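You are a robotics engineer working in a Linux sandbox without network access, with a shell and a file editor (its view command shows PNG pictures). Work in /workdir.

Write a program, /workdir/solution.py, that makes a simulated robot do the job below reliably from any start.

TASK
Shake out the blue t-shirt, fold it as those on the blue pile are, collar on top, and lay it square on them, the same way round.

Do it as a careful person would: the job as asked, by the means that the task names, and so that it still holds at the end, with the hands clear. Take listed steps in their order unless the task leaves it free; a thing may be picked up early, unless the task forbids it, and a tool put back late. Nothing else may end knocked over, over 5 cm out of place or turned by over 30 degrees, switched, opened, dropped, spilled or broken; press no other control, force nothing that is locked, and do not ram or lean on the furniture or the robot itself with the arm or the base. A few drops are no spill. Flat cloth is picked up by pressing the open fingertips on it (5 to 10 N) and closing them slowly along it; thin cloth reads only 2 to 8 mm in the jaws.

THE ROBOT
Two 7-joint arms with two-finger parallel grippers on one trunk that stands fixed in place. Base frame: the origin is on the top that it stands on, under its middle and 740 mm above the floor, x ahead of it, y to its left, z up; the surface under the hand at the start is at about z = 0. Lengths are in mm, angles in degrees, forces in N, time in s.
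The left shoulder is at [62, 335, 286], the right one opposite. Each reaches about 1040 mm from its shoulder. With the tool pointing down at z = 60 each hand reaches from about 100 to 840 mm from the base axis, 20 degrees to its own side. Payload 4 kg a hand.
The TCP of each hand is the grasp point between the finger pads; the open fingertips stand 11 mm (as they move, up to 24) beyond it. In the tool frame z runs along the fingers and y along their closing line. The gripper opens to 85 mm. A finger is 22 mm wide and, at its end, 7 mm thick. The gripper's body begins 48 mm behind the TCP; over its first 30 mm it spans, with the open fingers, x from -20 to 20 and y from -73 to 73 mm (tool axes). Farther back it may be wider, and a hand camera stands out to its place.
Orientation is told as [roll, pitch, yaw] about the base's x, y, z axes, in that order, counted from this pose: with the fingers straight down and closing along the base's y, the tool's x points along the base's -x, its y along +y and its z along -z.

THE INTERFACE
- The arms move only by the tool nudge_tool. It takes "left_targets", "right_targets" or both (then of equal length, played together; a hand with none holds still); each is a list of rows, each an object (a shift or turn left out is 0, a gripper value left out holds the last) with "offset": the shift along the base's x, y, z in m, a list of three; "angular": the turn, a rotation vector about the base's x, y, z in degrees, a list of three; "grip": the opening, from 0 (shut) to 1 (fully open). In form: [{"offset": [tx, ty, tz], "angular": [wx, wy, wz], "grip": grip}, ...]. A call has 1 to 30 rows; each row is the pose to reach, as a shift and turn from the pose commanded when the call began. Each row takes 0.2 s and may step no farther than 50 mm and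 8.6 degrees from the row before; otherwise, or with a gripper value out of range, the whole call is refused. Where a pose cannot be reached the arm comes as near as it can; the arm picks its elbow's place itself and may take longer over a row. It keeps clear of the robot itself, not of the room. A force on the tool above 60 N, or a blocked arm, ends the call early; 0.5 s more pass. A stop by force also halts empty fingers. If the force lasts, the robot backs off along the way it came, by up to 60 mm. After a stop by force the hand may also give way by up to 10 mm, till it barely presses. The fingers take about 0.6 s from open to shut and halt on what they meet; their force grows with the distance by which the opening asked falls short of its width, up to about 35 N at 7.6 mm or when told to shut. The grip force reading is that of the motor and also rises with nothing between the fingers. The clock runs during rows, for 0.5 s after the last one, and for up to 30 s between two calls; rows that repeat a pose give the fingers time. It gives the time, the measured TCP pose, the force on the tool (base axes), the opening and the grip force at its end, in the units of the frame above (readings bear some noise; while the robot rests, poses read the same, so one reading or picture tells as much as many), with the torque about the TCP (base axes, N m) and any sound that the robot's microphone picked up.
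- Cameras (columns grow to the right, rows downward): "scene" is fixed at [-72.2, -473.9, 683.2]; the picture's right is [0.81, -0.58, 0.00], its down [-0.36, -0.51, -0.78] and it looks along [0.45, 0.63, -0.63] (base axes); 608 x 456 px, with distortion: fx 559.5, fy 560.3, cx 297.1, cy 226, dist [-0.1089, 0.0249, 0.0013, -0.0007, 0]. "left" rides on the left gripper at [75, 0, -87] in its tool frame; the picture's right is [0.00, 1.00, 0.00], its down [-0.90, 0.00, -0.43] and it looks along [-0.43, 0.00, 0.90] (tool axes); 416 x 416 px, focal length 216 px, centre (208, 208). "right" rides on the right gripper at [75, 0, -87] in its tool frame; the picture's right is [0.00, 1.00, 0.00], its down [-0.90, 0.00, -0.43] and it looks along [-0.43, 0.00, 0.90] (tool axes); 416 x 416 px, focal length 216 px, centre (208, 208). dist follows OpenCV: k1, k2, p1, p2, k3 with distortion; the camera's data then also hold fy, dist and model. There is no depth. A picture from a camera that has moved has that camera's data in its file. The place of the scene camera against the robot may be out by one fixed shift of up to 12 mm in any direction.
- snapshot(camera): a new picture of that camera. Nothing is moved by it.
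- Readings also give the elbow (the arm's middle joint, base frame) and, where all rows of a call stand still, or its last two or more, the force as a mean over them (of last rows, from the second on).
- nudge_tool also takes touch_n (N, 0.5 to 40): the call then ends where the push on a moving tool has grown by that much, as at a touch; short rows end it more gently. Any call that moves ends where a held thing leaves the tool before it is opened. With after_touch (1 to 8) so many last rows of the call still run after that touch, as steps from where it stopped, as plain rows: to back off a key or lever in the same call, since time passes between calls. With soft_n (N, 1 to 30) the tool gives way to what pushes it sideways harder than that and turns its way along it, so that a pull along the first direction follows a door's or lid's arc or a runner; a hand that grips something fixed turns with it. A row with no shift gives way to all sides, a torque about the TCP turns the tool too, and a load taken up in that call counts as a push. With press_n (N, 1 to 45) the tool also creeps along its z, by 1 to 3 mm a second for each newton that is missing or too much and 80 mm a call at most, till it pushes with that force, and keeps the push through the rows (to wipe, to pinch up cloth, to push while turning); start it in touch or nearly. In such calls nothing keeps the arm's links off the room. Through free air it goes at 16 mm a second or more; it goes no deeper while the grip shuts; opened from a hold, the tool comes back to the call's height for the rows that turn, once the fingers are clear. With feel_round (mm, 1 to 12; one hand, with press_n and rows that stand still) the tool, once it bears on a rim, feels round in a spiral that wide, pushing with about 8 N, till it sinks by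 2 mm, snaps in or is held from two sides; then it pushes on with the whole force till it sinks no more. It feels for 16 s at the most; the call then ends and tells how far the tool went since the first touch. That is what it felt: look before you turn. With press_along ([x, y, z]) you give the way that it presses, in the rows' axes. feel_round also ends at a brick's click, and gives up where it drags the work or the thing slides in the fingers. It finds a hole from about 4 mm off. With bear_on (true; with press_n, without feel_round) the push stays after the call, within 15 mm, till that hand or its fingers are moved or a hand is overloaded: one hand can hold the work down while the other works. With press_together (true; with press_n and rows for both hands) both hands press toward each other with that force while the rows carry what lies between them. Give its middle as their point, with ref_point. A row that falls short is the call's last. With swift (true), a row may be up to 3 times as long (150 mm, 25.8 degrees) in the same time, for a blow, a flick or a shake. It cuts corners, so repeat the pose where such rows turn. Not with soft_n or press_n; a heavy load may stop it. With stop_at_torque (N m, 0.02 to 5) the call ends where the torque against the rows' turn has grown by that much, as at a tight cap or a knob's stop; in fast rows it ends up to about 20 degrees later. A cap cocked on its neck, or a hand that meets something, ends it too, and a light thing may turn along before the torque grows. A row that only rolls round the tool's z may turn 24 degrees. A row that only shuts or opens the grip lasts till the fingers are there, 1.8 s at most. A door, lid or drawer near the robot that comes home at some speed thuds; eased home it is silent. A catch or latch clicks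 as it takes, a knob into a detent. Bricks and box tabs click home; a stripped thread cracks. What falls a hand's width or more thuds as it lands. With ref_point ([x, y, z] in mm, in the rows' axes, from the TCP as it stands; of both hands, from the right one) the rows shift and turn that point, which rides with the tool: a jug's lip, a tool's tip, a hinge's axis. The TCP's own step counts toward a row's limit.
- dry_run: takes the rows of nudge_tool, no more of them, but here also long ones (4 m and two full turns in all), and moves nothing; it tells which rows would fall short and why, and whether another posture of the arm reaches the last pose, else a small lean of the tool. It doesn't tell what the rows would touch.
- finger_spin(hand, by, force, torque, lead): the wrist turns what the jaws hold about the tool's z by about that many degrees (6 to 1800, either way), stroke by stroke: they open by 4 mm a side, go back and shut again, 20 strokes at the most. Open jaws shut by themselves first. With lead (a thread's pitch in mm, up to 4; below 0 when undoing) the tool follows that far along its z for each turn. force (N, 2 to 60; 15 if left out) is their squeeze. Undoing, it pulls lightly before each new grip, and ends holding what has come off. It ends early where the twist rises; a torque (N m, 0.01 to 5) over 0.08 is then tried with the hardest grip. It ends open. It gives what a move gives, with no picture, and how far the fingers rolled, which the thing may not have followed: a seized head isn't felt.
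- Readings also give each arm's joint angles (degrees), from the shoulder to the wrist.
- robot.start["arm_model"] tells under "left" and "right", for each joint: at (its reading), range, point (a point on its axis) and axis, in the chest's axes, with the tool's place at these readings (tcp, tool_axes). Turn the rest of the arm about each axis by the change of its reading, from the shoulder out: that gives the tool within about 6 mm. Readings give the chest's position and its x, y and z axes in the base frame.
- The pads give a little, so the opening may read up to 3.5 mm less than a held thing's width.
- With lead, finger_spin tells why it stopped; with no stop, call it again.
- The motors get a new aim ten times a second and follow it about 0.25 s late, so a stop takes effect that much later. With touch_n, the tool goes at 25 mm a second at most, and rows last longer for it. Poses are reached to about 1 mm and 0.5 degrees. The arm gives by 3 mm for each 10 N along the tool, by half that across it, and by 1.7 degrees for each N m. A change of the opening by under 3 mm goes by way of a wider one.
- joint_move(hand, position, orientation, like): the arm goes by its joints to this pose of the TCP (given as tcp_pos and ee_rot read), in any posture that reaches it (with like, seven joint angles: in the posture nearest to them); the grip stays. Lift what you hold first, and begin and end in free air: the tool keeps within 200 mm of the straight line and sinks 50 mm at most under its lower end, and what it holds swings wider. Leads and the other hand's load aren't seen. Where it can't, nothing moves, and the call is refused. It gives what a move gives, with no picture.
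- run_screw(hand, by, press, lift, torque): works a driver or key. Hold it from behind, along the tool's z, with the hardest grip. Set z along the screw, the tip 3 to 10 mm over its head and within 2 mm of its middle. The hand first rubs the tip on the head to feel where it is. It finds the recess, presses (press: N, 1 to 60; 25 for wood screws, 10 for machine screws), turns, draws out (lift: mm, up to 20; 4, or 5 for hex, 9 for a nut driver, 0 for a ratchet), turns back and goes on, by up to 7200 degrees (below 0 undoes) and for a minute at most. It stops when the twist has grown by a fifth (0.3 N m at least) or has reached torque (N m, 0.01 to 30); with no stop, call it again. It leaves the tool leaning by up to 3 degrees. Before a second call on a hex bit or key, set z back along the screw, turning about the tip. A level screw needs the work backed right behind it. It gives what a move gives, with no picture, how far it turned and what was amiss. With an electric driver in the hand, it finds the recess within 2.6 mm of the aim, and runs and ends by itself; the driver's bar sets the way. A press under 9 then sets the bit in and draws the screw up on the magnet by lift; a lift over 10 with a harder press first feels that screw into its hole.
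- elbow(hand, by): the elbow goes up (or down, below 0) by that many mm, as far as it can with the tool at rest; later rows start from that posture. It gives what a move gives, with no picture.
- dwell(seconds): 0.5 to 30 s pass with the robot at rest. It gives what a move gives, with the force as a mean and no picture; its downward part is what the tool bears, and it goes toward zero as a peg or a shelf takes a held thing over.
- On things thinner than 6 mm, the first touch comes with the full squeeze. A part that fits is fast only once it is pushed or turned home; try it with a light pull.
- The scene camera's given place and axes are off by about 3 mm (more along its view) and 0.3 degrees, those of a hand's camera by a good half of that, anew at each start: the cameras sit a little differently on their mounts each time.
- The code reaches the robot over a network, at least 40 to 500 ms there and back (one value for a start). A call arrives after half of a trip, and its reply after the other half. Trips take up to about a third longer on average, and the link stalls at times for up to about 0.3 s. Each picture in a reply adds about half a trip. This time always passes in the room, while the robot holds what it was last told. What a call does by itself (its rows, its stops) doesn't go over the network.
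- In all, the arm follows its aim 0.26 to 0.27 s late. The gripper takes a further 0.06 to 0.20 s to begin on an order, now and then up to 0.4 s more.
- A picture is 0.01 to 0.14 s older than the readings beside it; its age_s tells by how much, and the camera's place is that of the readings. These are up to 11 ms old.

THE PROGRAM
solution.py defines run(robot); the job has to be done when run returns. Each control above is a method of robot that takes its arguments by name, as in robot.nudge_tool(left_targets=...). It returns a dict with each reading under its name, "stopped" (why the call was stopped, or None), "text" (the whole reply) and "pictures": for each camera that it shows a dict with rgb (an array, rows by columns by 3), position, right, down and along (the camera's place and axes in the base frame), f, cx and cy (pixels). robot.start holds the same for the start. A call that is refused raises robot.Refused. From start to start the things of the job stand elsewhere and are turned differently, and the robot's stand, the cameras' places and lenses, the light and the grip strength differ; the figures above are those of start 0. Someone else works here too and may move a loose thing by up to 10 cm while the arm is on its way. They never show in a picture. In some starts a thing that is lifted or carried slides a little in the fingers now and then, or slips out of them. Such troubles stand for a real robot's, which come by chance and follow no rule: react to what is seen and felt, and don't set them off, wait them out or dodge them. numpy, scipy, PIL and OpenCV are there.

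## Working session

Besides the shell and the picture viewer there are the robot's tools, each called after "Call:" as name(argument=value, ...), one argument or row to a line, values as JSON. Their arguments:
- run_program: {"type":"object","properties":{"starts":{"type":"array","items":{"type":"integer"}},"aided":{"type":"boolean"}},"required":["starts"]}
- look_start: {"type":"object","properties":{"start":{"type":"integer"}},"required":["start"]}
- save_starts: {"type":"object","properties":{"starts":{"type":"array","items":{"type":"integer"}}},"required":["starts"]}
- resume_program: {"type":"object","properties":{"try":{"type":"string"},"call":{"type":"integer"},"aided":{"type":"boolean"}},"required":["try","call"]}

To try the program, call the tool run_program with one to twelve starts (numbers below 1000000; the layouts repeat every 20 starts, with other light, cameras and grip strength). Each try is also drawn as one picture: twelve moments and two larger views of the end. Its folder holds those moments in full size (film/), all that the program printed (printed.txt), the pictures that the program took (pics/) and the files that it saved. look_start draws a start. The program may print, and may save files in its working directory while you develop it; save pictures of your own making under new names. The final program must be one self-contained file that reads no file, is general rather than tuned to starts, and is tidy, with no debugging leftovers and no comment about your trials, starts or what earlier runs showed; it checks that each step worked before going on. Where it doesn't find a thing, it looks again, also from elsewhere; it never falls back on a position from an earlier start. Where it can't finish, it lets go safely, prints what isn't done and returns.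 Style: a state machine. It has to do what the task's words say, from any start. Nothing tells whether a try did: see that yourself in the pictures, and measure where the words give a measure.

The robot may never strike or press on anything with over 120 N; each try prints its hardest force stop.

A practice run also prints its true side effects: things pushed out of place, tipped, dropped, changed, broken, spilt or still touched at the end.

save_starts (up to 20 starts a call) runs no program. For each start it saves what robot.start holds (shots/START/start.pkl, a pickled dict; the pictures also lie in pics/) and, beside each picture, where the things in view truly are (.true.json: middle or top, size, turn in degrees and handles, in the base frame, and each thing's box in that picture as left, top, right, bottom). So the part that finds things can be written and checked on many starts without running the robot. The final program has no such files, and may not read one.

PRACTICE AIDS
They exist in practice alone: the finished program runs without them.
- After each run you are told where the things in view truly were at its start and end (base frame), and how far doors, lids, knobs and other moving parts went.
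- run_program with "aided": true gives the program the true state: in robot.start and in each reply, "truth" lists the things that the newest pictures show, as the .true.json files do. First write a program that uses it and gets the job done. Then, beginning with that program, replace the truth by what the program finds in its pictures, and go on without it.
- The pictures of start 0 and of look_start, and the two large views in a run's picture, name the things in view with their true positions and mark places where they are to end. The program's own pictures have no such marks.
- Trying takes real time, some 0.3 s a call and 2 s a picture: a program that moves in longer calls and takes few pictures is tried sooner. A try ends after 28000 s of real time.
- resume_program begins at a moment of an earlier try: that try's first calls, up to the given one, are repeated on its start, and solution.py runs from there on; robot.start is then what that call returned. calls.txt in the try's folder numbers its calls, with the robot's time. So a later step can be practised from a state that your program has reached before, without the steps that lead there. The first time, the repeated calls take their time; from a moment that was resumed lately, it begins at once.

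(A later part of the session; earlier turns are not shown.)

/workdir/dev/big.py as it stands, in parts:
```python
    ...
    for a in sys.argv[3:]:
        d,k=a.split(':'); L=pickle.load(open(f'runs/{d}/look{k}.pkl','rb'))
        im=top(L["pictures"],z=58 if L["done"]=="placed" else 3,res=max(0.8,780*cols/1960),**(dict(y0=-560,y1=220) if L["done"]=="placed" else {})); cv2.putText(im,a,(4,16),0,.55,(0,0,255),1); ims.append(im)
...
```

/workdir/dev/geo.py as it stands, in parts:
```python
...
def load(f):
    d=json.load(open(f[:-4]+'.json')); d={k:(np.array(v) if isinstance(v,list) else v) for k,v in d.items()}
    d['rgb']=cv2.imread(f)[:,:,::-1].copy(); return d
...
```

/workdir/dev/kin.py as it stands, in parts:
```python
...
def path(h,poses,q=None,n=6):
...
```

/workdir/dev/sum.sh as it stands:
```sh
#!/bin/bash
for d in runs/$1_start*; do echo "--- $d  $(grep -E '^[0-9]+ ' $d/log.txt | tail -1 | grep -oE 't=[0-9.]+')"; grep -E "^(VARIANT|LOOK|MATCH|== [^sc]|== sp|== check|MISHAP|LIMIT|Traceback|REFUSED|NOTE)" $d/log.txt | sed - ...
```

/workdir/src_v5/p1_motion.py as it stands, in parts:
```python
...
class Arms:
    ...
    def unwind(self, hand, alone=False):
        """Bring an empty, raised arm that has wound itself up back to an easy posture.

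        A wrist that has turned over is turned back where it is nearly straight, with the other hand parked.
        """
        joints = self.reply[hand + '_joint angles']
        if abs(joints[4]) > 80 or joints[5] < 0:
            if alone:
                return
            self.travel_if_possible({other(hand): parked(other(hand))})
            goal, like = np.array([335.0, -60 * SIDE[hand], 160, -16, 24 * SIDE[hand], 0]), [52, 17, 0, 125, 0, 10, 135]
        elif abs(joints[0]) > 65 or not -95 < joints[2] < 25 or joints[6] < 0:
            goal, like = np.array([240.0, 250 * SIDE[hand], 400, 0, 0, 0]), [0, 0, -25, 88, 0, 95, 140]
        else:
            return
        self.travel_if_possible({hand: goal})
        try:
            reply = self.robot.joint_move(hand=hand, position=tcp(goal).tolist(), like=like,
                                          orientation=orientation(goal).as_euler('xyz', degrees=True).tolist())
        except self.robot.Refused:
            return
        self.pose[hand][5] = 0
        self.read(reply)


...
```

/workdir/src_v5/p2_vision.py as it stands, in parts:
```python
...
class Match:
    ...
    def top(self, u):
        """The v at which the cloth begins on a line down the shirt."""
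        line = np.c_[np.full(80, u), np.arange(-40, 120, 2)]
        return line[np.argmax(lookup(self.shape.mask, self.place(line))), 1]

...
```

```bash
cd /workdir; dev/sum.sh 016
```

```text
--- runs/016_start60  t=619.5
VARIANT 60 DBEA Tue Dec 22 07:22:13 2026|→prepare
L1 c 5 a 22736.0|MATCH 81 30.0 short 105.9 [339. -14.] 167.4|→pick_up|→hang_and_drag|→take_tail
L2 c 12 a 71536.0|→hang_and_drag|→take_tail
L3 c 21 a 62772.0|→spread
L4 c 33 a 79280.0|MATCH 81 18.4 short 28.9 [509. 300.] -105.1|MATCH 81 17.1 short 25.0 [560. 272.] -117.1|MATCH 35 2.9 short 1.0 [381. 234.] -51.5|→lay_out shoulders 90
L5 c 45 a 134432.0|MATCH 81 5.5 short 5.3 [82. 23.] 2.8|MATCH 81 5.9 short 2.4 [89. 60.] -3.7|→lay_out hem 90
L6 c 57 a 132264.0|MATCH 81 2.6 short 1.2 [87. 53.] -2.1|→fold_side
L7 c 65 a 101492.0|MATCH 76 3.2 short 2.2 [90. 46.] -1.5|→fold_side
L8 c 72 a 72864.0|MATCH 71 3.8 short 2.8 [91. 50.] -2.3|→fold_in_half|MISHAP in fold_in_half stopped in row 22 (right hand): the force on the tool|→recover|→prepare
L9 c 95 a 41828.0|MATCH 81 26.3 short 91.6 [172. 256.] -97.7|→pick_up|→hang_and_drag|→take_tail
L10 c 102 a 38056.0|→hang_and_drag|→take_tail
L11 c 111 a 53680.0|→spread
L12 c 123 a 42252.0|MATCH 81 25.0 short 81.4 [387. 266.] -51.8|→pick_up|→hang_and_drag|→take_tail
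L13 c 130 a 45156.0|→hang_and_drag|→take_tail
L14 c 139 a 50356.0|→spread
L15 c 151 a 101296.0|MATCH 81 13.2 short 19.3 [ 402. -162.] 93.1|MATCH 81 11.6 short 33.5 [303. -75.] 42.1|MATCH 35 1.1 short 0.4 [305. -76.] 41.7|→lay_out shoulders 90
L16 c 165 a 131012.0|MATCH 81 4.3 short 3.7 [76. 41.] 2.8|MATCH 81 6.0 short 2.9 [77. 36.] 3.4|→lay_out hem 90
L17 c 177 a 133552.0|MATCH 81 2.9 short 1.9 [91.  6.] 4.3|→fold_side
L18 c 184 a 99904.0|MATCH 76 4.1 short 3.3 [92. -2.] 5.0|→fold_side
L19 c 191 a 69804.0|MATCH 71 5.0 short 4.1 [94.  3.] 4.6|→fold_in_half|LIMIT|
--- runs/016_start62  t=410.3
VARIANT 62 EDBC Tue Dec 22 07:21:48 2026|→prepare
L1 c 3 a 23008.0|MATCH 81 30.1 short 106.1 [329.  40.] 164.7|→pick_up|→hang_and_drag|→take_tail
L2 c 10 a 54572.0|→hang_and_drag|→take_tail
L3 c 19 a 47960.0|→spread
L4 c 31 a 93852.0|MATCH 81 14.6 short 18.3 [519. 352.] -105.7|MATCH 81 13.0 short 14.5 [512. 348.] -104.6|MATCH 35 1.6 short 0.4 [351. 242.] -40.4|→lay_out shoulders 90
L5 c 43 a 125392.0|MATCH 81 7.0 short 7.3 [115. 100.] -1.8|MATCH 81 7.4 short 4.8 [118.  95.] -0.8|→lay_out hem 90
L6 c 55 a 132508.0|MATCH 81 2.8 short 2.3 [109.  83.] 1.3|→fold_side
L7 c 63 a 102500.0|MATCH 76 2.8 short 2.3 [111.  82.] 1.6|→fold_side
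L8 c 70 a 71272.0|MATCH 71 4.1 short 3.7 [112.  88.] 0.2|→fold_in_half
L9 c 84 a 41228.0|→place|NOTE carry {'bite': 28, 'jaws': 46, 'tilt': 20, 'sweep': True, 'mig': 5} folds [315. 316.] total 203
L10 c 104 a 41848.0|NOTE carry {'bite': 18, 'jaws': 44, 'tilt': 24, 'sweep': False, 'mig': 5} folds [-294. -292.] total 207|MISHAP in pinch stopped in row 14 (left hand): the arm was blocked (forearm |MISHAP carry stopped in row 14 (left hand): the arm was blocked (forearm on 
L11 c 121 a 42052.0|NOTE carry {'bite': 20, 'jaws': 34, 'tilt': 14, 'sweep': True, 'mig': 5} folds [-292. -290.] total 205
L12 c 141 a 42356.0|NOTE carry {'bite': 24, 'jaws': 31, 'tilt': 0, 'sweep': False, 'mig': 22} folds [-300. -300.] total 204|→check
L13 c 157 CHECK [([-1.0, -1.0], -1.3)] over 39 the shirt does not lie square on the pile|→take_back|LIMIT|
--- runs/016_start64  t=487.8
VARIANT 64 BEDA Tue Dec 22 07:21:48 2026|→prepare
L1 c 5 a 23276.0|MATCH 81 30.1 short 105.8 [382.  12.] 162.5|→pick_up|→hang_and_drag|→take_tail
L2 c 12 a 62680.0|→hang_and_drag|→take_tail
L3 c 21 a 54864.0|→spread
L4 c 35 a 86568.0|MATCH 81 16.1 short 23.5 [554. 309.] -107.8|MATCH 81 15.1 short 18.1 [532. 297.] -104.7|MATCH 35 1.5 short 0.5 [373. 206.] -40.3|→lay_out shoulders 90
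L5 c 47 a 126344.0|MATCH 81 6.0 short 5.7 [110.  32.] -2.2|MATCH 81 5.8 short 2.7 [115.  22.] -0.0|→lay_out hem 90
L6 c 59 a 127908.0|MATCH 81 3.7 short 3.4 [119.  25.] -0.0|MATCH 81 4.4 short 1.1 [122.  22.] 0.7|→lay_out shoulders 90
L7 c 73 a 135380.0|MATCH 81 2.3 short 1.6 [109.  27.] 0.6|→fold_side
L8 c 80 a 107776.0|MATCH 76 2.0 short 1.1 [110.  30.] 0.1|→fold_side
L9 c 87 a 75936.0|MATCH 71 2.7 short 1.7 [111.  30.] 0.3|→fold_in_half
L10 c 101 a 40268.0|→place|NOTE carry {'bite': 20, 'jaws': 34, 'tilt': 14, 'sweep': True, 'mig': 5} folds [311. 314.] total 201
L11 c 121 a 44760.0|NOTE carry {'bite': 28, 'jaws': 46, 'tilt': 20, 'sweep': True, 'mig': 5} folds [-300. -304.] total 210
L12 c 141 a 44816.0|NOTE carry {'bite': 18, 'jaws': 44, 'tilt': 24, 'sweep': False, 'mig': 5} folds [-294. -292.] total 211
L13 c 161 a 44128.0|NOTE carry {'bite': 32, 'jaws': 46, 'tilt': 9, 'sweep': True, 'mig': 15} folds [-288. -288.] total 208|→check
L14 c 179 CHECK [([-4.0, 13.0], 2.6)] over 25 None|→take_back|LIMIT|
--- runs/016_start65  t=430.6
VARIANT 65 EBAD Tue Dec 22 07:21:48 2026|→prepare
L1 c 5 a 23720.0|MATCH 81 30.0 short 105.9 [364. -10.] 150.2|→pick_up|→hang_and_drag|→take_tail
L2 c 12 a 46816.0|→hang_and_drag|→take_tail
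L3 c 23 a 57848.0|→spread
L4 c 35 a 101060.0|MATCH 81 13.4 short 18.6 [449. 296.] -92.0|MATCH 81 12.3 short 14.5 [449. 300.] -92.1|MATCH 35 1.8 short 0.5 [348. 195.] -35.7|→lay_out shoulders 90
L5 c 47 a 125448.0|MATCH 81 6.5 short 6.3 [115.  25.] 0.1|MATCH 81 6.7 short 3.6 [120.  25.] 0.4|→lay_out hem 90
L6 c 59 a 131180.0|MATCH 81 3.0 short 2.5 [106.  40.] -1.7|→fold_side
L7 c 68 a 101500.0|MATCH 76 2.7 short 2.2 [110.  37.] -1.2|→fold_side
L8 c 75 a 72092.0|MATCH 71 3.2 short 2.7 [112.  42.] -2.3|→fold_in_half
L9 c 91 a 39452.0|→place|NOTE carry {'bite': 28, 'jaws': 46, 'tilt': 20, 'sweep': True, 'mig': 5} folds [308. 307.] total 197
L10 c 109 a 37244.0|NOTE carry {'bite': 20, 'jaws': 34, 'tilt': 14, 'sweep': True, 'mig': 5} folds [-290. -292.] total 203
L11 c 129 a 38996.0|NOTE carry {'bite': 32, 'jaws': 46, 'tilt': 9, 'sweep': True, 'mig': 15} folds [-300. -302.] total 209
L12 c 147 a 40480.0|NOTE carry {'bite': 18, 'jaws': 44, 'tilt': 24, 'sweep': False, 'mig': 5} folds [-290. -292.] total 209|MISHAP in pinch stopped in row 8 (right hand): the arm was blocked (forearm |MISHAP carry stopped in row 8 (right hand): the arm was blocked (forearm on |LIMIT|
--- runs/016_start69  t=618.3
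VARIANT 69 DECB Tue Dec 22 07:22:11 2026|→prepare
L1 c 5 a 5684.0
L2 c 8 a 20168.0|MATCH 81 30.3 short 110.7 [ -7. -37.] 76.6|→pick_up|→hang_and_drag|→take_tail
L3 c 15 a 53216.0|→hang_and_drag|→take_tail
L4 c 24 a 68012.0|→spread
L5 c 36 a 73528.0|MATCH 81 17.9 short 32.6 [421. 325.] -88.6|MATCH 81 16.4 short 28.6 [431. 323.] -90.5|MATCH 35 5.1 short 0.5 [321. 142.] 13.0|→take_corners|→spread
L6 c 49 a 88084.0|MATCH 81 15.1 short 28.1 [509. 134.] -176.8|MATCH 81 13.3 short 19.7 [511. 138.] -176.2|MATCH 35 4.6 short 2.6 [204.  13.] 53.2|→pick_up|→hang_and_drag|→take_tail
L7 c 56 a 49380.0|→hang_and_drag|→take_tail
L8 c 65 a 56360.0|→spread
L9 c 77 a 58192.0|MATCH 81 22.6 short 50.4 [516. -74.] 116.6|MATCH 81 21.4 short 63.4 [320.   4.] 44.3|MATCH 35 4.0 short 0.7 [362. 271.] -46.2|→take_corners|→spread
L10 c 89 a 94624.0|MATCH 81 14.5 short 24.8 [138. 204.] -16.8|MATCH 81 13.2 short 30.0 [274. 280.] -75.3|MATCH 35 1.1 short 0.4 [271. 277.] -71.6|→lay_out shoulders 90
L11 c 102 a 121668.0|MATCH 81 8.8 short 10.1 [64. 96.] 1.1|MATCH 81 6.8 short 5.5 [ 70. 104.] -0.3|→lay_out hem 90
L12 c 114 a 123272.0|MATCH 81 5.7 short 6.6 [80. 66.] 2.9|MATCH 81 2.7 short 1.4 [82. 68.] 2.6|→lay_out shoulders 90
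L13 c 128 a 136328.0|MATCH 81 2.5 short 2.2 [68. 90.] -0.6|→fold_side
L14 c 137 a 102248.0|MATCH 76 4.7 short 4.6 [68. 84.] 0.1|→fold_side
L15 c 144 a 69164.0|MATCH 71 5.2 short 5.2 [70. 95.] -2.3|→fold_in_half|MISHAP in pictures the left hand fell short by 110 mm|→recover|→prepare
L16 c 168 a 38472.0|MATCH 81 27.4 short 95.1 [376. 165.] -155.3|→pick_up|→hang_and_drag|→take_tail
L17 c 175 a 40844.0|→hang_and_drag|→take_tail
L18 c 184 a 50860.0|→spread
L19 c 196 a 77724.0|MATCH 81 18.5 short 31.9 [417. -62.] 91.1|MATCH 81 16.6 short 27.6 [455. -75.] 97.7|MATCH 35 1.6 short 0.7 [310.  45.] 33.5|→lay_out shoulders 180
L20 c 211 a 123304.0|MATCH 81 6.5 short 6.2 [ 329. -116.] 95.6|MATCH 81 5.7 short 2.4 [ 326. -110.] 95.1|→lay_out hem 90|LIMIT|
--- runs/016_start79  t=619.4
VARIANT 79 BDCE Tue Dec 22 07:22:13 2026|→prepare
L1 c 3 a 23108.0|MATCH 81 30.1 short 108.4 [-58. 139.] -3.4|→pick_up|→hang_and_drag|→take_tail
L2 c 10 a 63548.0|→hang_and_drag|→take_tail
L3 c 19 a 69988.0|→spread
L4 c 31 a 82976.0|MATCH 81 16.7 short 27.5 [ 478. -137.] 104.3|MATCH 81 16.0 short 22.8 [492. -93.] 109.0|MATCH 35 2.2 short 1.2 [304. -21.] 38.7|→lay_out shoulders 90
L5 c 45 a 128928.0|MATCH 81 5.1 short 4.9 [ 63. 103.] -0.1|MATCH 81 5.7 short 2.7 [ 65. 106.] -0.6|→lay_out hem 0
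L6 c 57 a 125876.0|MATCH 81 5.5 short 6.1 [330. -76.] 91.7|MATCH 81 3.4 short 1.6 [330. -74.] 91.8|→lay_out shoulders 90
L7 c 70 a 126692.0|MATCH 81 4.8 short 4.9 [ 64. 107.] -2.3|MATCH 81 3.4 short 1.1 [ 66. 106.] -2.1|→lay_out hem 90
L8 c 82 a 129952.0|MATCH 81 3.8 short 2.8 [69. 87.] 0.0|→fold_side
L9 c 93 a 100556.0|MATCH 76 3.0 short 2.8 [71. 84.] 0.1|→fold_side
L10 c 100 a 70188.0|MATCH 71 4.3 short 4.1 [72. 86.] -0.1|→fold_in_half|MISHAP in pictures the left hand fell short by 109 mm|→recover|→prepare
L11 c 124 a 37496.0|MATCH 81 27.7 short 96.8 [359.  34.] 151.0|→pick_up|→hang_and_drag|→take_tail
L12 c 131 a 39352.0|→hang_and_drag|→take_tail
L13 c 140 a 40504.0|→spread
L14 c 152 a 88776.0|MATCH 81 14.6 short 27.1 [334. -93.] 90.4|MATCH 81 12.9 short 15.7 [333. -55.] 90.0|MATCH 35 5.3 short 0.8 [410. 138.] 177.4|→lay_out hem 180
L15 c 167 a 134316.0|MATCH 81 2.3 short 1.1 [325. 305.] -90.0|MATCH 81 4.5 short 0.4 [329. 304.] -90.7|→lay_out shoulders 0
L16 c 179 a 135916.0|MATCH 81 2.6 short 1.3 [313. 299.] -90.0|MATCH 81 4.8 short 0.3 [315. 296.] -90.4|→lay_out hem 90
L17 c 194 a 126604.0|MATCH 81 7.0 short 7.0 [84. 96.] 0.0|MATCH 81 2.9 short 0.8 [87. 96.] -0.1|→lay_out shoulders 90
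L18 c 208 a 137228.0|MATCH 81 3.1 short 2.3 [69. 86.] 0.1|→fold_side|LIMIT|
```

```bash
cd /workdir; for k in 60 79 69; do echo "--- $k"; grep -m1 -A28 "== fold_in_half" runs/016_start$k/log.txt | cut -c1-330; done
```

```text
--- 60
== fold_in_half
PINCH cost 152.1 {'left': [517.0, 110.0, 8.0, -8.0, 21.0, 313.0], 'right': [519.0, -40.0, 8.0, -10.0, -20.0, -317.0]}
73 [fold_in_half] nudge23 t=218.8 w=5 c=0.8 | L 405 147 308 r 8 8 157 F -1 0 -1 o=37.9 q -22 11 -51 100 2 65 -6 | R 405 -114 310 r -8 8 -160 F -1 -0 1 o=38.1 q 17 8 -11 98 -6 65 -5
74 [fold_in_half] nudge26 t=225.0 w=9 c=0.0 | L 512 119 34 r -8 -21 -46 F -0 1 0 o=37.9 q 2 43 -18 111 -24 15 -123 | R 515 -48 33 r 8 -21 41 F -0 -1 0 o=38.4 q 23 43 -0 108 -51 18 -113
75 [fold_in_half] nudge15P t=228.9 w=33 c=0.0 | L 499 106 28 r -8 -21 -46 F 2 1 6 o=3.3 q 3 44 -19 114 -25 11 -124 | R 504 -34 28 r 8 -21 41 F 0 -2 6 o=3.2 q 24 43 -3 109 -53 15 -113
77 [fold_in_half] nudge4 t=231.3 w=23 c=0.0 | L 483 103 101 r -6 -7 -51 F -1 -1 -2 o=3.3 q 23 35 2 101 -16 42 -139 | R 486 -30 104 r 7 -7 47 F -0 1 0 o=3.2 q 44 39 23 94 -31 49 -139
78 [fold_in_half] nudge2T t=233.3 w=21 c=0.0 | L 487 114 105 r -0 -0 -52 F -0 -2 -1 o=3.3 q 32 36 9 97 -8 48 -148 | R 487 -45 107 r 7 -7 47 F 0 2 -0 o=3.2 q 43 38 23 96 -31 49 -137 STOP stopped in row 2 (left hand): the force on the tool changed by as much as was asked; the commanded pose now lies on the row's line
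80 [fold_in_half] nudge22 t=239.7 w=79 c=0.1 | L 114 122 60 r -14 0 -137 F -1 -1 0 o=3.3 q 53 28 -19 136 7 30 -121 | R 101 -28 62 r 6 -18 132 F 0 2 0 o=3.2 q 43 31 -26 136 -24 15 -90 STOP stopped in row 22 (right hand): the force on the tool passed its limit at 60 N (the readings are from after the stop); the command
   !! stops so far: 1, the hardest at 60 N
MISHAP in fold_in_half stopped in row 22 (right hand): the force on the tool passed its limit at 60 N (the readings are from after the stop); the commanded pose is now the measured one
== recover
81 [recover] nudge1 t=240.8 w=17 c=0.0 | L 115 122 60 r -14 0 -137 F 1 -1 -1 o=3.3 q 53 28 -19 136 7 30 -121 | R 102 -27 62 r 6 -18 132 F 0 1 0 o=3.2 q 42 31 -26 136 -24 15 -90
   !! stops so far: 1, the hardest at 60 N
82 [recover] nudge1 t=242.3 w=21 c=0.0 | L 114 122 60 r -14 0 -137 F 0 0 -0 o=45.4 q 53 28 -19 136 7 30 -121 | R 102 -28 62 r 6 -18 132 F 0 0 0 o=3.2 q 43 31 -26 136 -24 15 -90
   !! stops so far: 1, the hardest at 60 N
83 [recover] nudge3 t=243.9 w=20 c=0.0 | L 114 124 162 r -13 0 -137 F 0 1 0 o=45.4 q 47 11 -24 129 -1 53 -114 | R 102 -27 62 r 6 -18 132 F -0 -1 1 o=3.2 q 43 31 -26 136 -24 15 -90
   !! stops so far: 1, the hardest at 60 N
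84 [recover] nudge1 t=245.0 w=13 c=0.0 | L 114 124 162 r -14 0 -137 F -0 -0 1 o=45.4 q 47 12 -24 128 -1 53 -114 | R 102 -27 62 r 6 -18 132 F -0 0 -0 o=3.2 q 43 31 -26 136 -24 15 -90
   !! stops so far: 1, the hardest at 60 N
85 [recover] nudge1 t=246.5 w=15 c=0.0 | L 114 124 162 r -14 0 -137 F -0 -0 -0 o=45.4 q 47 12 -24 128 -1 53 -114 | R 102 -27 62 r 6 -18 131 F 0 -0 -0 o=45.8 q 43 31 -26 136 -24 15 -90
   !! stops so far: 1, the hardest at 60 N
86 [recover] nudge3 t=248.0 w=3 c=0.0 | L 114 124 162 r -14 0 -137 F -0 -0 -1 o=45.4 q 47 12 -24 128 -1 53 -114 | R 101 -30 160 r 6 -18 131 F -0 1 0 o=45.8 q 42 13 -24 130 -22 39 -96
   !! stops so far: 1, the hardest at 60 N
== prepare
87 [prepare] nudge22 t=253.3 w=6 c=0.0 | L 202 208 342 r 4 -2 69 F 0 -1 0 o=45.4 q 39 -14 -1 112 -0 86 70 | R 101 -30 160 r 6 -18 131 F -0 0 0 o=45.8 q 42 13 -24 129 -22 39 -95
   !! stops so far: 1, the hardest at 60 N
88 [prepare] nudge10 t=256.2 w=2 c=0.0 | L 241 252 422 r -0 -0 0 F 0 1 0 o=45.4 q 53 -18 18 99 6 98 145 | R 101 -30 160 r 6 -18 131 F -0 0 -0 o=45.8 q 42 13 -24 129 -22 39 -95
   !! stops so far: 1, the hardest at 60 N
89 [prepare] joint0 t=259.0 w=2 c=0.0 | L 240 250 423 r 0 -0 -0 F 1 -1 0 o=45.4 q 17 -16 -4 98 -1 98 159 | R 101 -30 160 r 6 -18 131 F -0 -0 -1 o=45.8 q 42 13 -24 129 -22 39 -95
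--- 79
== fold_in_half
PINCH cost 187.6 {'left': [488.0, 159.0, 8.0, -19.0, 30.0, 315.0], 'right': [488.0, 15.0, 8.0, -19.0, -30.0, -315.0]}
101 [fold_in_half] nudge23 t=299.3 w=6 c=0.8 | L 388 173 308 r 10 15 159 F -0 0 -1 o=38.1 q -9 -1 -24 110 -15 58 14 | R 386 -86 308 r -11 14 -159 F 2 0 -0 o=37.7 q 32 3 2 106 -11 55 -2
102 [fold_in_half] nudge26 t=306.5 w=18 c=0.0 | L 481 169 32 r -9 -35 -42 F -1 0 0 o=38.1 q -5 43 -9 130 -119 27 -18 | R 481 2 31 r 9 -35 42 F 0 0 -0 o=37.7 q 40 45 16 122 -126 33 -45
103 [fold_in_half] nudge15P t=310.1 w=40 c=0.0 | L 468 157 28 r -9 -35 -42 F 1 1 6 o=3.7 q -1 44 -6 133 -125 30 -13 | R 471 17 28 r 9 -35 42 F 0 -1 6 o=4.8 q 43 46 17 123 -130 33 -43
105 [fold_in_half] nudge3 t=312.5 w=31 c=0.0 | L 454 153 97 r -6 -21 -48 F 0 -0 0 o=3.7 q -29 46 -62 122 -121 -28 -21 | R 451 21 95 r 6 -21 48 F 0 1 -0 o=4.2 q 52 35 24 111 -58 28 -116
106 [fold_in_half] nudge2T t=314.1 w=17 c=0.0 | L 453 165 100 r 0 -15 -50 F -1 -2 1 o=3.7 q -23 42 -60 120 -121 -34 -24 | R 453 6 102 r 6 -21 48 F -0 2 -0 o=4.2 q 51 34 24 112 -57 29 -114 STOP stopped in row 2 (right hand): the force on the tool changed by as much as was asked; the commanded pose now lies on the row's lin
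108 [fold_in_half] nudge23 t=319.6 w=65 c=0.1 | L 94 150 50 r -14 14 -136 F 1 -0 0 o=3.1 q 43 47 -58 135 -132 -52 -5 | R 109 14 45 r 24 -34 127 F 1 1 1 o=3.8 q 46 46 -5 119 -48 47 -52
110 [fold_in_half] nudge11 t=323.5 w=37 c=0.0 | L 94 152 180 r -14 14 -137 F 0 -1 -0 o=30.5 q 25 32 -81 126 -153 -72 12 | R 109 15 175 r 24 -34 127 F -0 0 0 o=30.0 q 48 28 -3 115 -40 64 -69
111 [fold_in_half] nudge23 t=328.9 w=4 c=0.0 | L 233 167 388 r 2 -6 68 F 0 -0 0 o=85.4 q -9 47 -130 98 -145 -118 176 | R 239 -119 386 r -10 7 -69 F -1 0 1 o=85.2 q 27 0 -11 93 -10 94 73
112 [fold_in_half] nudge10 t=329.7 w=1 c=0.0 | L 233 167 388 r 2 -6 68 F 0 0 0 o=85.4 q -9 47 -130 98 -145 -118 175 | R 245 -124 396 r -9 8 -62 F 0 0 0 o=85.2 q 27 -0 -11 91 -9 96 80
   !! left hand out of reach, approached as far as the arm can: row 1 (row 1: joint 6, 7 at its end (1 is at the shoulder); short by 12.0 mm and 7.0 degrees)
MISHAP in pictures the left hand fell short by 109 mm
== recover
113 [recover] nudge1 t=330.5 w=1 c=0.0 | L 233 167 388 r 2 -6 68 F 0 -1 0 o=85.4 q -9 47 -130 98 -145 -118 175 | R 245 -124 396 r -9 8 -62 F 0 -0 -1 o=85.2 q 27 -0 -11 91 -9 96 80
114 [recover] nudge1 t=331.7 w=1 c=0.0 | L 233 167 388 r 2 -6 68 F -0 0 1 o=45.1 q -9 47 -130 98 -145 -118 175 | R 245 -124 396 r -9 8 -62 F -0 0 -1 o=85.2 q 27 -0 -11 91 -9 96 80
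115 [recover] nudge1 t=332.5 w=1 c=0.0 | L 233 167 388 r 2 -6 68 F 0 0 1 o=45.1 q -9 47 -130 98 -145 -118 175 | R 245 -124 396 r -9 8 -62 F 0 0 0 o=85.2 q 27 -0 -11 91 -9 96 80
116 [recover] nudge1 t=333.3 w=1 c=0.0 | L 233 167 388 r 2 -6 68 F -0 -0 0 o=45.1 q -9 47 -130 98 -145 -118 175 | R 245 -124 396 r -9 8 -62 F 1 0 0 o=85.2 q 27 -0 -11 91 -9 96 80
117 [recover] nudge1 t=334.5 w=1 c=0.0 | L 233 167 388 r 2 -6 68 F 0 0 0 o=45.1 q -9 47 -130 98 -145 -118 175 | R 245 -124 396 r -9 8 -62 F 0 1 0 o=45.1 q 27 -0 -11 91 -9 96 80
118 [recover] nudge1 t=335.3 w=1 c=0.0 | L 233 167 388 r 2 -6 68 F -1 1 -0 o=45.1 q -9 47 -130 98 -145 -118 175 | R 244 -123 396 r -9 8 -62 F 0 0 -0 o=45.1 q 27 -0 -11 91 -9 96 80
== prepare
119 [prepare] nudge10 t=338.1 w=3 c=0.0 | L 233 167 388 r 2 -6 68 F -0 2 -1 o=45.1 q -9 47 -130 98 -145 -117 175 | R 392 -491 354 r 0 0 -50 F 0 0 -0 o=45.1 q -6 8 23 90 -3 83 160
120 [prepare] nudge11 t=339.1 w=2 c=0.0 | L 241 147 368 r -0 -3 62 F -0 0 -1 o=45.1 q -4 52 -132 101 -140 -117 175 | R 392 -491 354 r 0 -0 -50 F 0 0 0 o=45.1 q -6 8 23 90 -3 83 160
   !! left hand out of reach, approached as far as the arm can: row 2 (row 2: joint 6, 7 at its end (1 is at the shoulder); short by 28.0 mm and 7.0 degrees)
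121 [prepare] joint0 t=346.6 w=7 c=0.0 | L 329 -50 181 r -25 -16 4 F -0 0 -0 o=45.1 q 54 16 0 124 -7 11 133 | R 392 -491 354 r 0 -0 -50 F 0 -1 1 o=45.1 q -6 8 23 90 -3 83 160
== survey
122 [survey] nudge9 t=349.9 w=3 c=0.0 | L 295 174 476 r 0 0 -0 F -0 -0 1 o=85.4 q 42 -3 8 78 1 105 146 | R 294 -174 478 r 0 0 0 F 0 -1 -0 o=85.3 q 23 -3 -9 78 -1 105 148
LOOK 11 call 124 wall 526.0 pile (array([ 304., -260.]), 1.8) area 37496.0
== choose
--- 69
== fold_in_half
PINCH cost 187.0 {'left': [484.0, 154.0, 8.0, -18.0, 31.0, 313.0], 'right': [480.0, 13.0, 8.0, -10.0, -20.0, -317.0]}
145 [fold_in_half] nudge23 t=404.5 w=5 c=0.8 | L 387 170 308 r 11 14 158 F 0 -0 1 o=38.4 q -6 -0 -20 110 -15 59 16 | R 386 -84 308 r -8 8 -159 F 0 -1 0 o=37.6 q 50 7 20 100 -10 64 -6
146 [fold_in_half] nudge26 t=410.7 w=9 c=0.0 | L 475 165 31 r -9 -35 -44 F -0 -0 -0 o=38.4 q -4 44 -7 130 -114 28 -20 | R 475 6 34 r 8 -21 41 F 0 -1 0 o=37.6 q 49 44 24 111 -76 28 -101
147 [fold_in_half] nudge15P t=414.3 w=37 c=0.0 | L 462 153 29 r -9 -35 -45 F 1 2 6 o=6.4 q -0 44 -5 132 -121 31 -15 | R 465 20 29 r 8 -21 41 F 0 -1 6 o=4.3 q 50 44 23 111 -78 26 -102
149 [fold_in_half] nudge3 t=416.3 w=23 c=0.0 | L 447 149 95 r -5 -22 -50 F 0 -0 0 o=4.5 q -28 45 -61 123 -120 -26 -20 | R 449 21 95 r 14 -14 45 F -0 1 0 o=4.0 q 54 40 33 102 -56 48 -120
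150 [fold_in_half] nudge2T t=417.9 w=15 c=0.0 | L 450 159 100 r 1 -15 -52 F -1 -3 -1 o=4.5 q -22 41 -59 120 -122 -34 -23 | R 449 8 100 r 8 -8 46 F -0 2 0 o=4.0 q 60 41 40 98 -46 51 -132 STOP stopped in row 2 (left hand): the force on the tool changed by as much as was asked; the commanded pose now lies on the row's line
152 [fold_in_half] nudge24 t=423.5 w=64 c=0.1 | L 98 160 49 r -15 13 -139 F 1 -0 0 o=4.5 q 41 48 -59 136 -130 -51 -4 | R 106 27 46 r 25 -33 125 F -1 0 -1 o=4.0 q 45 46 -9 117 -45 45 -59
154 [fold_in_half] nudge11 t=427.2 w=32 c=0.0 | L 98 160 180 r -15 13 -139 F 0 0 0 o=30.4 q 22 32 -83 127 -153 -72 14 | R 106 26 177 r 25 -33 125 F 1 1 0 o=30.0 q 46 28 -7 114 -39 62 -74
155 [fold_in_half] nudge23 t=432.4 w=3 c=0.0 | L 232 169 381 r 2 -6 72 F -0 0 0 o=85.3 q -8 49 -130 99 -145 -118 170 | R 234 -109 381 r -11 7 -74 F -0 -1 -0 o=85.3 q 23 1 -16 94 -11 93 67
156 [fold_in_half] nudge11 t=433.2 w=1 c=0.0 | L 234 170 386 r 2 -5 68 F -1 1 0 o=85.3 q -10 48 -130 98 -145 -117 175 | R 240 -115 390 r -10 7 -67 F -0 -0 0 o=85.3 q 23 0 -16 92 -9 95 74
   !! left hand out of reach, approached as far as the arm can: row 1 (row 1: joint 6, 7 at its end (1 is at the shoulder); short by 5.0 mm and 3.0 degrees)
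MISHAP in pictures the left hand fell short by 110 mm
== recover
157 [recover] nudge1 t=434.0 w=1 c=0.0 | L 234 170 386 r 2 -5 68 F 0 1 -0 o=85.3 q -10 48 -130 98 -145 -117 175 | R 240 -115 390 r -10 7 -67 F -0 0 -0 o=85.3 q 23 0 -16 92 -9 95 74
158 [recover] nudge1 t=435.2 w=1 c=0.0 | L 234 170 386 r 2 -5 68 F -1 1 -0 o=45.0 q -10 48 -130 98 -145 -117 175 | R 240 -115 390 r -10 7 -67 F 1 -0 1 o=85.3 q 23 0 -16 92 -9 95 74
159 [recover] nudge1 t=436.0 w=1 c=0.0 | L 234 169 385 r 2 -5 68 F 0 0 -0 o=45.0 q -10 48 -130 98 -145 -117 175 | R 240 -115 390 r -10 7 -67 F -0 1 -0 o=85.3 q 23 0 -16 92 -9 95 74
160 [recover] nudge1 t=436.8 w=1 c=0.0 | L 234 169 385 r 2 -5 68 F 0 -0 -0 o=45.0 q -10 48 -130 98 -145 -117 175 | R 240 -115 390 r -10 7 -67 F 0 -0 1 o=85.3 q 23 0 -16 92 -9 95 74
161 [recover] nudge1 t=438.0 w=1 c=0.0 | L 234 169 385 r 2 -5 68 F 0 -0 0 o=45.0 q -10 48 -130 98 -145 -117 175 | R 240 -115 390 r -10 7 -67 F -1 1 -0 o=45.2 q 23 0 -16 92 -9 95 74
162 [recover] nudge1 t=438.8 w=1 c=0.0 | L 234 169 385 r 2 -5 68 F 0 0 0 o=45.0 q -10 48 -130 98 -145 -117 175 | R 240 -115 390 r -10 7 -67 F 0 0 0 o=45.2 q 23 0 -16 92 -9 95 74
== prepare
163 [prepare] nudge10 t=442.1 w=2 c=0.0 | L 234 169 385 r 2 -5 68 F -0 -1 -0 o=45.0 q -10 48 -130 98 -145 -117 175 | R 389 -489 353 r 0 0 -50 F -0 0 -1 o=45.2 q -9 7 19 91 -2 83 159
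164 [prepare] nudge11 t=443.1 w=1 c=0.0 | L 243 143 360 r -1 -3 60 F -0 0 -0 o=45.0 q -3 54 -132 102 -138 -117 175 | R 389 -489 353 r 0 0 -50 F 1 -0 0 o=45.2 q -10 7 19 91 -2 83 159
   !! left hand out of reach, approached as far as the arm can: row 2 (row 2: joint 6, 7 at its end (1 is at the shoulder); short by 19.0 mm and 5.0 degrees)
165 [prepare] joint0 t=450.5 w=5 c=0.0 | L 329 -50 180 r -25 -15 3 F -0 0 -0 o=45.0 q 54 16 1 124 -8 12 133 | R 389 -489 353 r 0 0 -50 F -0 1 -0 o=45.2 q -10 7 19 91 -2 83 159
== survey
166 [survey] nudge9 t=453.0 w=2 c=0.0 | L 294 175 478 r -0 -0 -0 F -0 0 1 o=85.2 q 43 -4 9 78 0 105 146 | R 295 -176 478 r -0 0 -0 F 0 0 -0 o=85.5 q 20 -3 -12 78 -0 105 148
LOOK 16 call 168 wall 526.0 pile (array([ 303., -262.]), 1.2) area 38472.0
== choose
```

```bash
cd /workdir; python dev/big.py /tmp/a.jpg 5 016_start62:{9,10,11,12,13} 016_start64:{10,11,12,13,14} 016_start65:{9,10,11,12}
```

```text
(no output)
```

View /tmp/a.jpg

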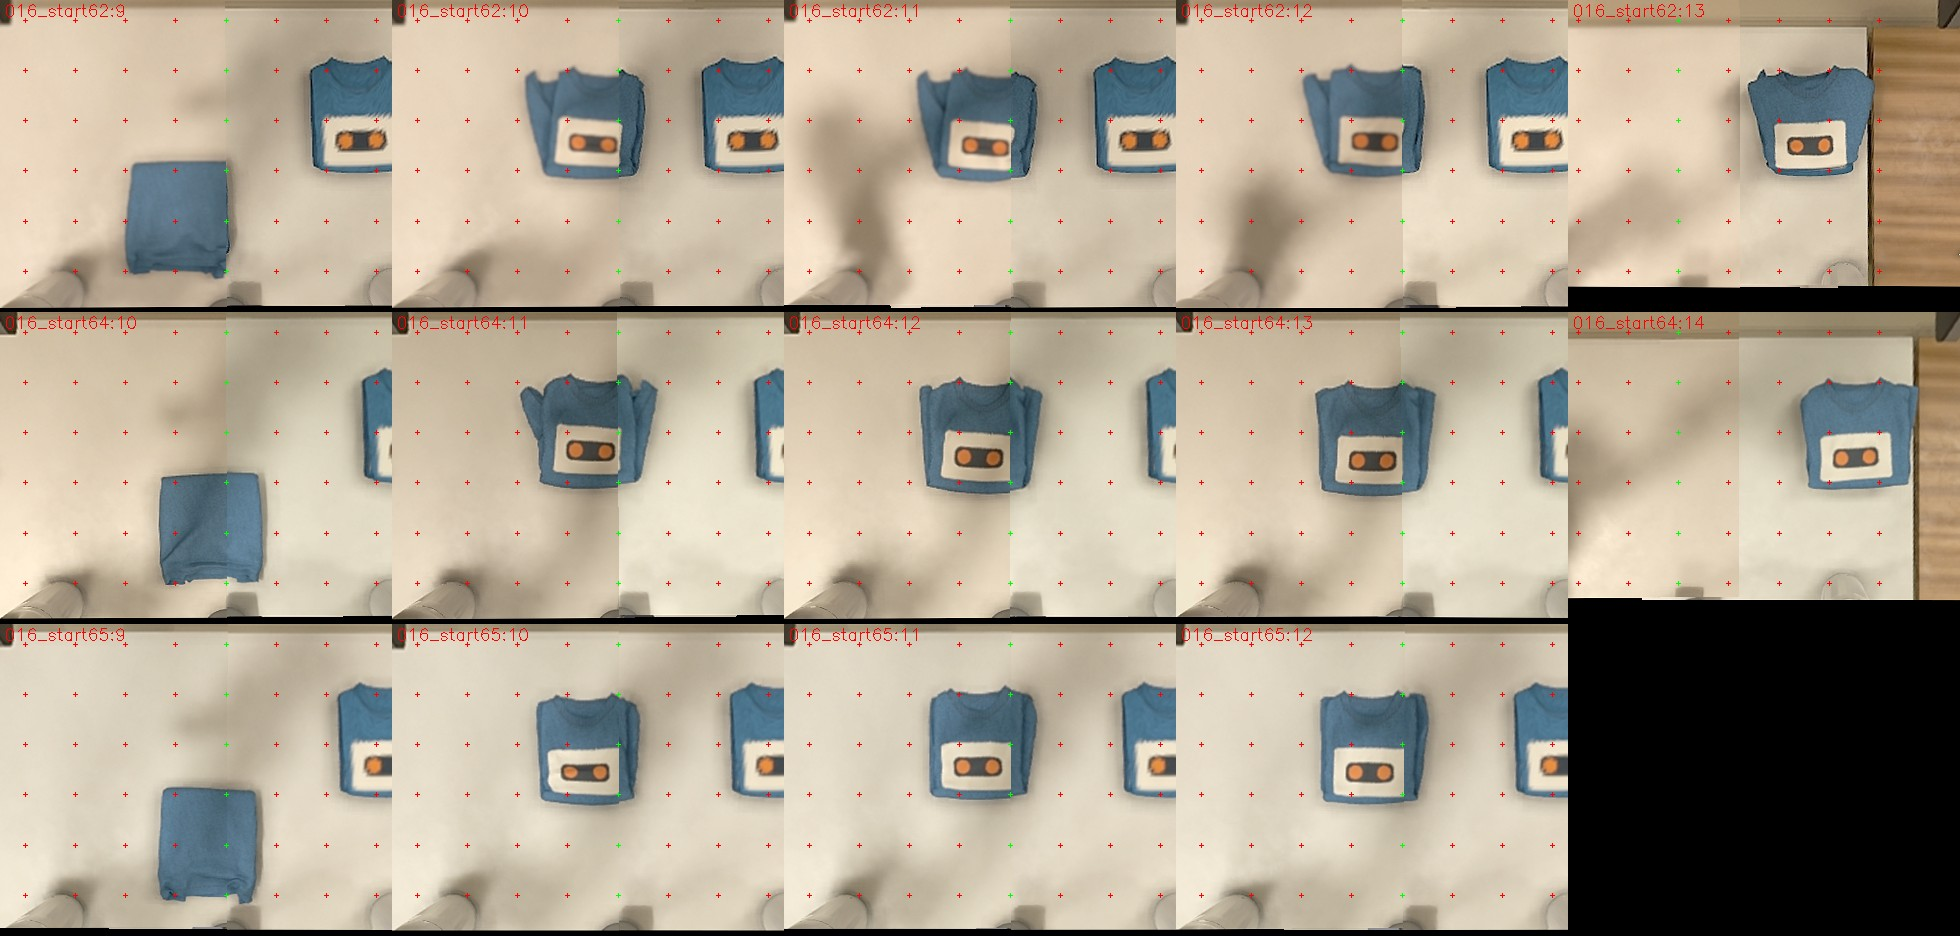

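```bash
cd /workdir; cat > dev/near.py <<'E'
import sys,pickle,cv2,numpy as np
sys.path.insert(0,'dev'); from big import top
# near.py out cols run_start:k:x:y[:cam] ...  single-camera close top views
out,cols=sys.argv[1],int(sys.argv[2]); ims=[]
for a in sys.argv[3:]:
    d,k,x,y,*c=a.split(':'); x,y=int(x),int(y); L=pickle.load(open(f'runs/{d}/look{k}.pkl','rb'))
    P=L['pictures']; p=P[int(c[0])] if c else min(P,key=lambda p:abs(p['position'][1]-y))
    im=top([p],z=58 if L['done']=='placed' else 12,res=max(.6,340*cols/1960),x0=x-170,x1=x+170,y0=y-170,y1=y+170)
    cv2.putText(im,a,(4,16),0,.5,(0,0,255),1); ims.append(im)
rows=[np.hstack(ims[i:i+cols]) for i in range(0,len(ims),cols)]; w=rows[0].shape[1]
cv2.imwrite(out,np.vstack([np.pad(r,((0,0),(0,w-r.shape[1]),(0,0))) for r in rows]),[cv2.IMWRITE_JPEG_QUALITY,90])
E
python dev/near.py /tmp/a.jpg 5 016_start62:{8:400:90,9:200:90,10:400:90,12:400:90,13:400:-265} 016_start64:{9:400:30,10:200:30,11:400:60,13:400:60,14:400:-365} 016_start65:{8:400:30,9:200:30,10:400:60,11:400:60,12:400:60}; ls runs/016_start64/pics | tr '\n' ' '; grep -A16 "== fold_in_half" runs/016_start64/log.txt | cut -c1-250;  grep -A14 "== place" runs/016_start64/log.txt | cut -c1-250
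```

```text
000_left.json 000_left.png 000_right.json 000_right.png 000_scene.json 000_scene.png 002_left.json 002_left.png 003_right.json 003_right.png 016_right.json 016_right.png 029_left.json 029_left.png 045_left.json 045_left.png 046_right.json 046_right.png 064_left.json 064_left.png 065_right.json 065_right.png 079_left.json 079_left.png 080_right.json 080_right.png 094_left.json 094_left.png 095_right.json 095_right.png 105_left.json 105_left.png 106_right.json 106_right.png 113_left.json 113_left.png 114_right.json 114_right.png 119_scene.json 119_scene.png 122_scene.json 122_scene.png 124_scene.json 124_scene.png 128_left.json 128_left.png 129_right.json 129_right.png 134_scene.json 134_scene.png 135_left.json 135_left.png 136_right.json 136_right.png 138_scene.json 138_scene.png 139_left.json 139_left.png 140_right.json 140_right.png 142_left.json 142_left.png 143_right.json 143_right.png 148_left.json 148_left.png 149_right.json 149_right.png 156_scene.json 156_scene.png 157_left.json 157_left.png 158_right.json 158_right.png 160_scene.json 160_scene.png 161_left.json 161_left.png 162_right.json 162_right.png 164_left.json 164_left.png 165_right.json 165_right.png 170_left.json 170_left.png 171_right.json 171_right.png 178_scene.json 178_scene.png 179_left.json 179_left.png 180_right.json 180_right.png 182_scene.json 182_scene.png 183_left.json 183_left.png 184_right.json 184_right.png 186_left.json 186_left.png 187_right.json 187_right.png 191_left.json 191_left.png 192_right.json 192_right.png 199_scene.json 199_scene.png 200_left.json 200_left.png 201_right.json 201_right.png 203_scene.json 203_scene.png 204_left.json 204_left.png 205_right.json 205_right.png 207_left.json 207_left.png 208_right.json 208_right.png 212_left.json 212_left.png 213_right.json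 213_right.png 218_scene.json 218_scene.png == fold_in_half
PINCH cost 129.7 {'left': [531.0, 112.0, 8.0, 1.0, 11.0, 315.0], 'right': [535.0, -49.0, 8.0, 1.0, -11.0, -315.0]}
88 [fold_in_half] nudge23 t=260.1 w=5 c=0.8 | L 414 144 309 r 5 2 158 F 1 0 0 o=38.6 q -11 16 -45 92 7 73 -13 | R 416 -113 309 r -5 2 -158 F -1 1 -1 o=38.6 q 10 15 -23 90 1 73 -10
89 [fold_in_half] nudge26 t=266.0 w=8 c=0.0 | L 531 118 34 r -8 -7 -44 F -1 2 -0 o=38.6 q 14 46 -6 95 -11 37 -145 | R 535 -52 36 r 8 -7 45 F 0 1 1 o=38.6 q 29 48 8 89 -24 43 -141
90 [fold_in_half] nudge15P t=269.8 w=37 c=0.0 | L 519 104 28 r -8 -7 -44 F 2 0 5 o=3.1 q 17 46 -5 97 -11 35 -146 | R 523 -39 28 r 8 -7 45 F 1 -1 6 o=4.0 q 31 48 8 91 -25 40 -142
92 [fold_in_half] nudge4 t=271.9 w=31 c=0.0 | L 498 103 100 r -7 -8 -48 F -0 -1 1 o=3.1 q 18 36 -4 98 -10 42 -145 | R 501 -38 100 r 7 -7 49 F 0 -0 0 o=4.0 q 34 39 10 92 -21 47 -143
93 [fold_in_half] nudge2T t=273.3 w=19 c=0.0 | L 500 118 102 r -6 -8 -49 F 1 -2 -1 o=3.1 q 17 36 -4 99 -10 42 -144 | R 504 -52 105 r -0 0 50 F 0 1 0 o=4.0 q 42 41 17 87 -13 54 -151
95 [fold_in_half] nudge21 t=278.8 w=68 c=0.1 | L 136 112 50 r -14 -14 -133 F 0 0 0 o=3.1 q 23 37 -36 136 10 25 -111 | R 127 -52 50 r 0 0 135 F 1 0 -0 o=4.0 q 74 28 -4 135 7 18 -128
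97 [fold_in_half] nudge11 t=282.1 w=30 c=0.0 | L 135 110 178 r -14 -14 -133 F -0 -1 0 o=29.6 q 6 16 -54 127 -5 53 -102 | R 125 -50 181 r -0 0 135 F 0 0 -0 o=29.9 q 69 8 -9 125 2 48 -124
98 [fold_in_half] nudge23 t=287.5 w=6 c=0.0 | L 248 156 391 r 5 2 68 F -0 0 -0 o=85.1 q -22 -7 -52 95 -8 94 83 | R 243 -138 389 r 0 0 -68 F 0 0 0 o=85.2 q 56 -7 8 98 1 89 64
99 [fold_in_half] nudge10 t=290.4 w=4 c=0.0 | L 296 175 476 r 0 0 0 F -1 0 -0 o=85.1 q -14 -2 -43 77 -2 105 150 | R 296 -175 478 r 0 -0 0 F -0 0 1 o=85.2 q 55 -4 20 79 1 105 145
LOOK 10 call 101 wall 624.0 pile (array([ 405., -360.]), 1.5) area 40268.0
== place
NOTE carry {'bite': 20, 'jaws': 34, 'tilt': 14, 'sweep': True, 'mig': 5} folds [311. 314.] total 201
PINCH cost 111.4 {'left': [309.0, 110.0, 12.0, 14.0, 7.0, 270.0], 'right': [309.0, -44.0, 12.0, 14.0, 0.0, -270.0]}
102 [place] nudge23 t=297.3 w=6 c=0.8 | L 306 139 281 r 7 -7 159 F -0 0 0 o=33.8 q -8 10 -43 105 -2 73 -14 | R 308 -98 280 r -3 -8 -159 F 0 0 -0 o=34.2 q 60 11 26 101 -10 76 -10
103 [place] nudge19 t=301.8 w=8 c=0.0 | L 315 113 39 r -14 -6 -89 F -1 0 1 o=33.8 q 16 38 -18 119 -4 33 -118 | R 314 -45 39 r 14 0 90 F -0 -0 0 o=34.2 q 66 45 38 109 -42 54 -92
== place
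NOTE carry {'bite': 20, 'jaws': 34, 'tilt': 14, 'sweep': True, 'mig': 5} folds [311. 314.] total 201
PINCH cost 111.4 {'left': [309.0, 110.0, 12.0, 14.0, 7.0, 270.0], 'right': [309.0, -44.0, 12.0, 14.0, 0.0, -270.0]}
102 [place] nudge23 t=297.3 w=6 c=0.8 | L 306 139 281 r 7 -7 159 F -0 0 0 o=33.8 q -8 10 -43 105 -2 73 -14 | R 308 -98 280 r -3 -8 -159 F 0 0 -0 o=34.2 q 60 11 26 101 -10 76 -10
103 [place] nudge19 t=301.8 w=8 c=0.0 | L 315 113 39 r -14 -6 -89 F -1 0 1 o=33.8 q 16 38 -18 119 -4 33 -118 | R 314 -45 39 r 14 0 90 F -0 -0 0 o=34.2 q 66 45 38 109 -42 54 -92
104 [place] nudge15P t=305.6 w=61 c=0.0 | L 300 112 30 r -14 -7 -89 F 2 -1 6 o=7.3 q 17 39 -18 122 -5 29 -118 | R 300 -44 30 r 14 -0 90 F 3 0 6 o=8.6 q 66 45 36 112 -44 52 -92
WAY [{'left': [202.0, 110.0, 248.0, 10.0, 10.0, 270.0], 'right': [202.0, -44.0, 248.0, 10.0, 0.0, -270.0]}, {'left': [521.0, 137.0, 199.0, 0.0, 10.0, 270.0], 'right': [521.0, -17.0, 199.0, 0.0, 0.0, -270.0]}, {'left': [441.0, 137.0, 152.0, 0.0, 10.0,
108 [place] nudge21 t=311.8 w=76 c=0.0 | L 521 142 269 r -0 -10 -90 F 0 -0 -0 o=5.5 q 6 26 -16 81 -3 70 -109 | R 518 -18 267 r 0 0 90 F 0 1 -0 o=7.1 q 57 41 48 65 -29 86 -105
112 [place] nudge20 t=318.2 w=78 c=0.0 | L 311 141 40 r 0 -10 -90 F -0 -0 1 o=4.3 q 16 31 -16 136 -5 8 -114 | R 309 -17 42 r -10 0 90 F 0 -0 1 o=7.1 q 88 40 43 122 -44 26 -104
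115 [place] nudge10 t=322.2 w=32 c=0.0 | L 313 148 179 r 0 -10 -90 F -1 -0 0 o=29.5 q 7 9 -22 126 -8 41 -113 | R 301 -17 180 r -10 0 90 F -1 1 -0 o=30.3 q 106 27 66 114 -24 49 -119
116 [place] nudge23 t=327.5 w=3 c=0.0 | L 301 164 355 r 1 4 110 F -0 1 0 o=85.1 q 5 -4 -24 101 -5 80 42 | R 298 -110 356 r 3 2 -111 F -0 0 1 o=85.1 q 91 -2 45 99 4 79 22
117 [place] nudge16 t=331.5 w=4 c=0.0 | L 293 176 479 r 0 -0 0 F -0 -1 0 o=85.1 q 13 -3 -19 78 -1 105 148 | R 296 -175 480 r 0 -0 0 F 1 -0 1 o=85.1 q 117 -15 62 79 14 107 128
120 [place] nudge3 t=333.6 w=1 c=0.0 | L 293 175 478 r 0 -0 0 F 0 -0 0 o=85.1 q 13 -3 -19 78 -1 105 148 | R 240 -249 423 r 0 0 -0 F -0 0 0 o=85.1 q 104 -30 39 99 18 104 115
121 [place] joint0 t=338.4 w=4 c=0.0 | L 293 175 478 r 0 -0 0 F -0 -0 0 o=85.1 q 13 -3 -19 78 -1 105 148 | R 240 -250 423 r 0 -0 -0 F -0 1 -0 o=85.1 q 17 -16 -4 98 -1 98 159
LOOK 11 call 121 wall 624.0 pile (array([ 405., -360.]), 1.6) area 44760.0
```

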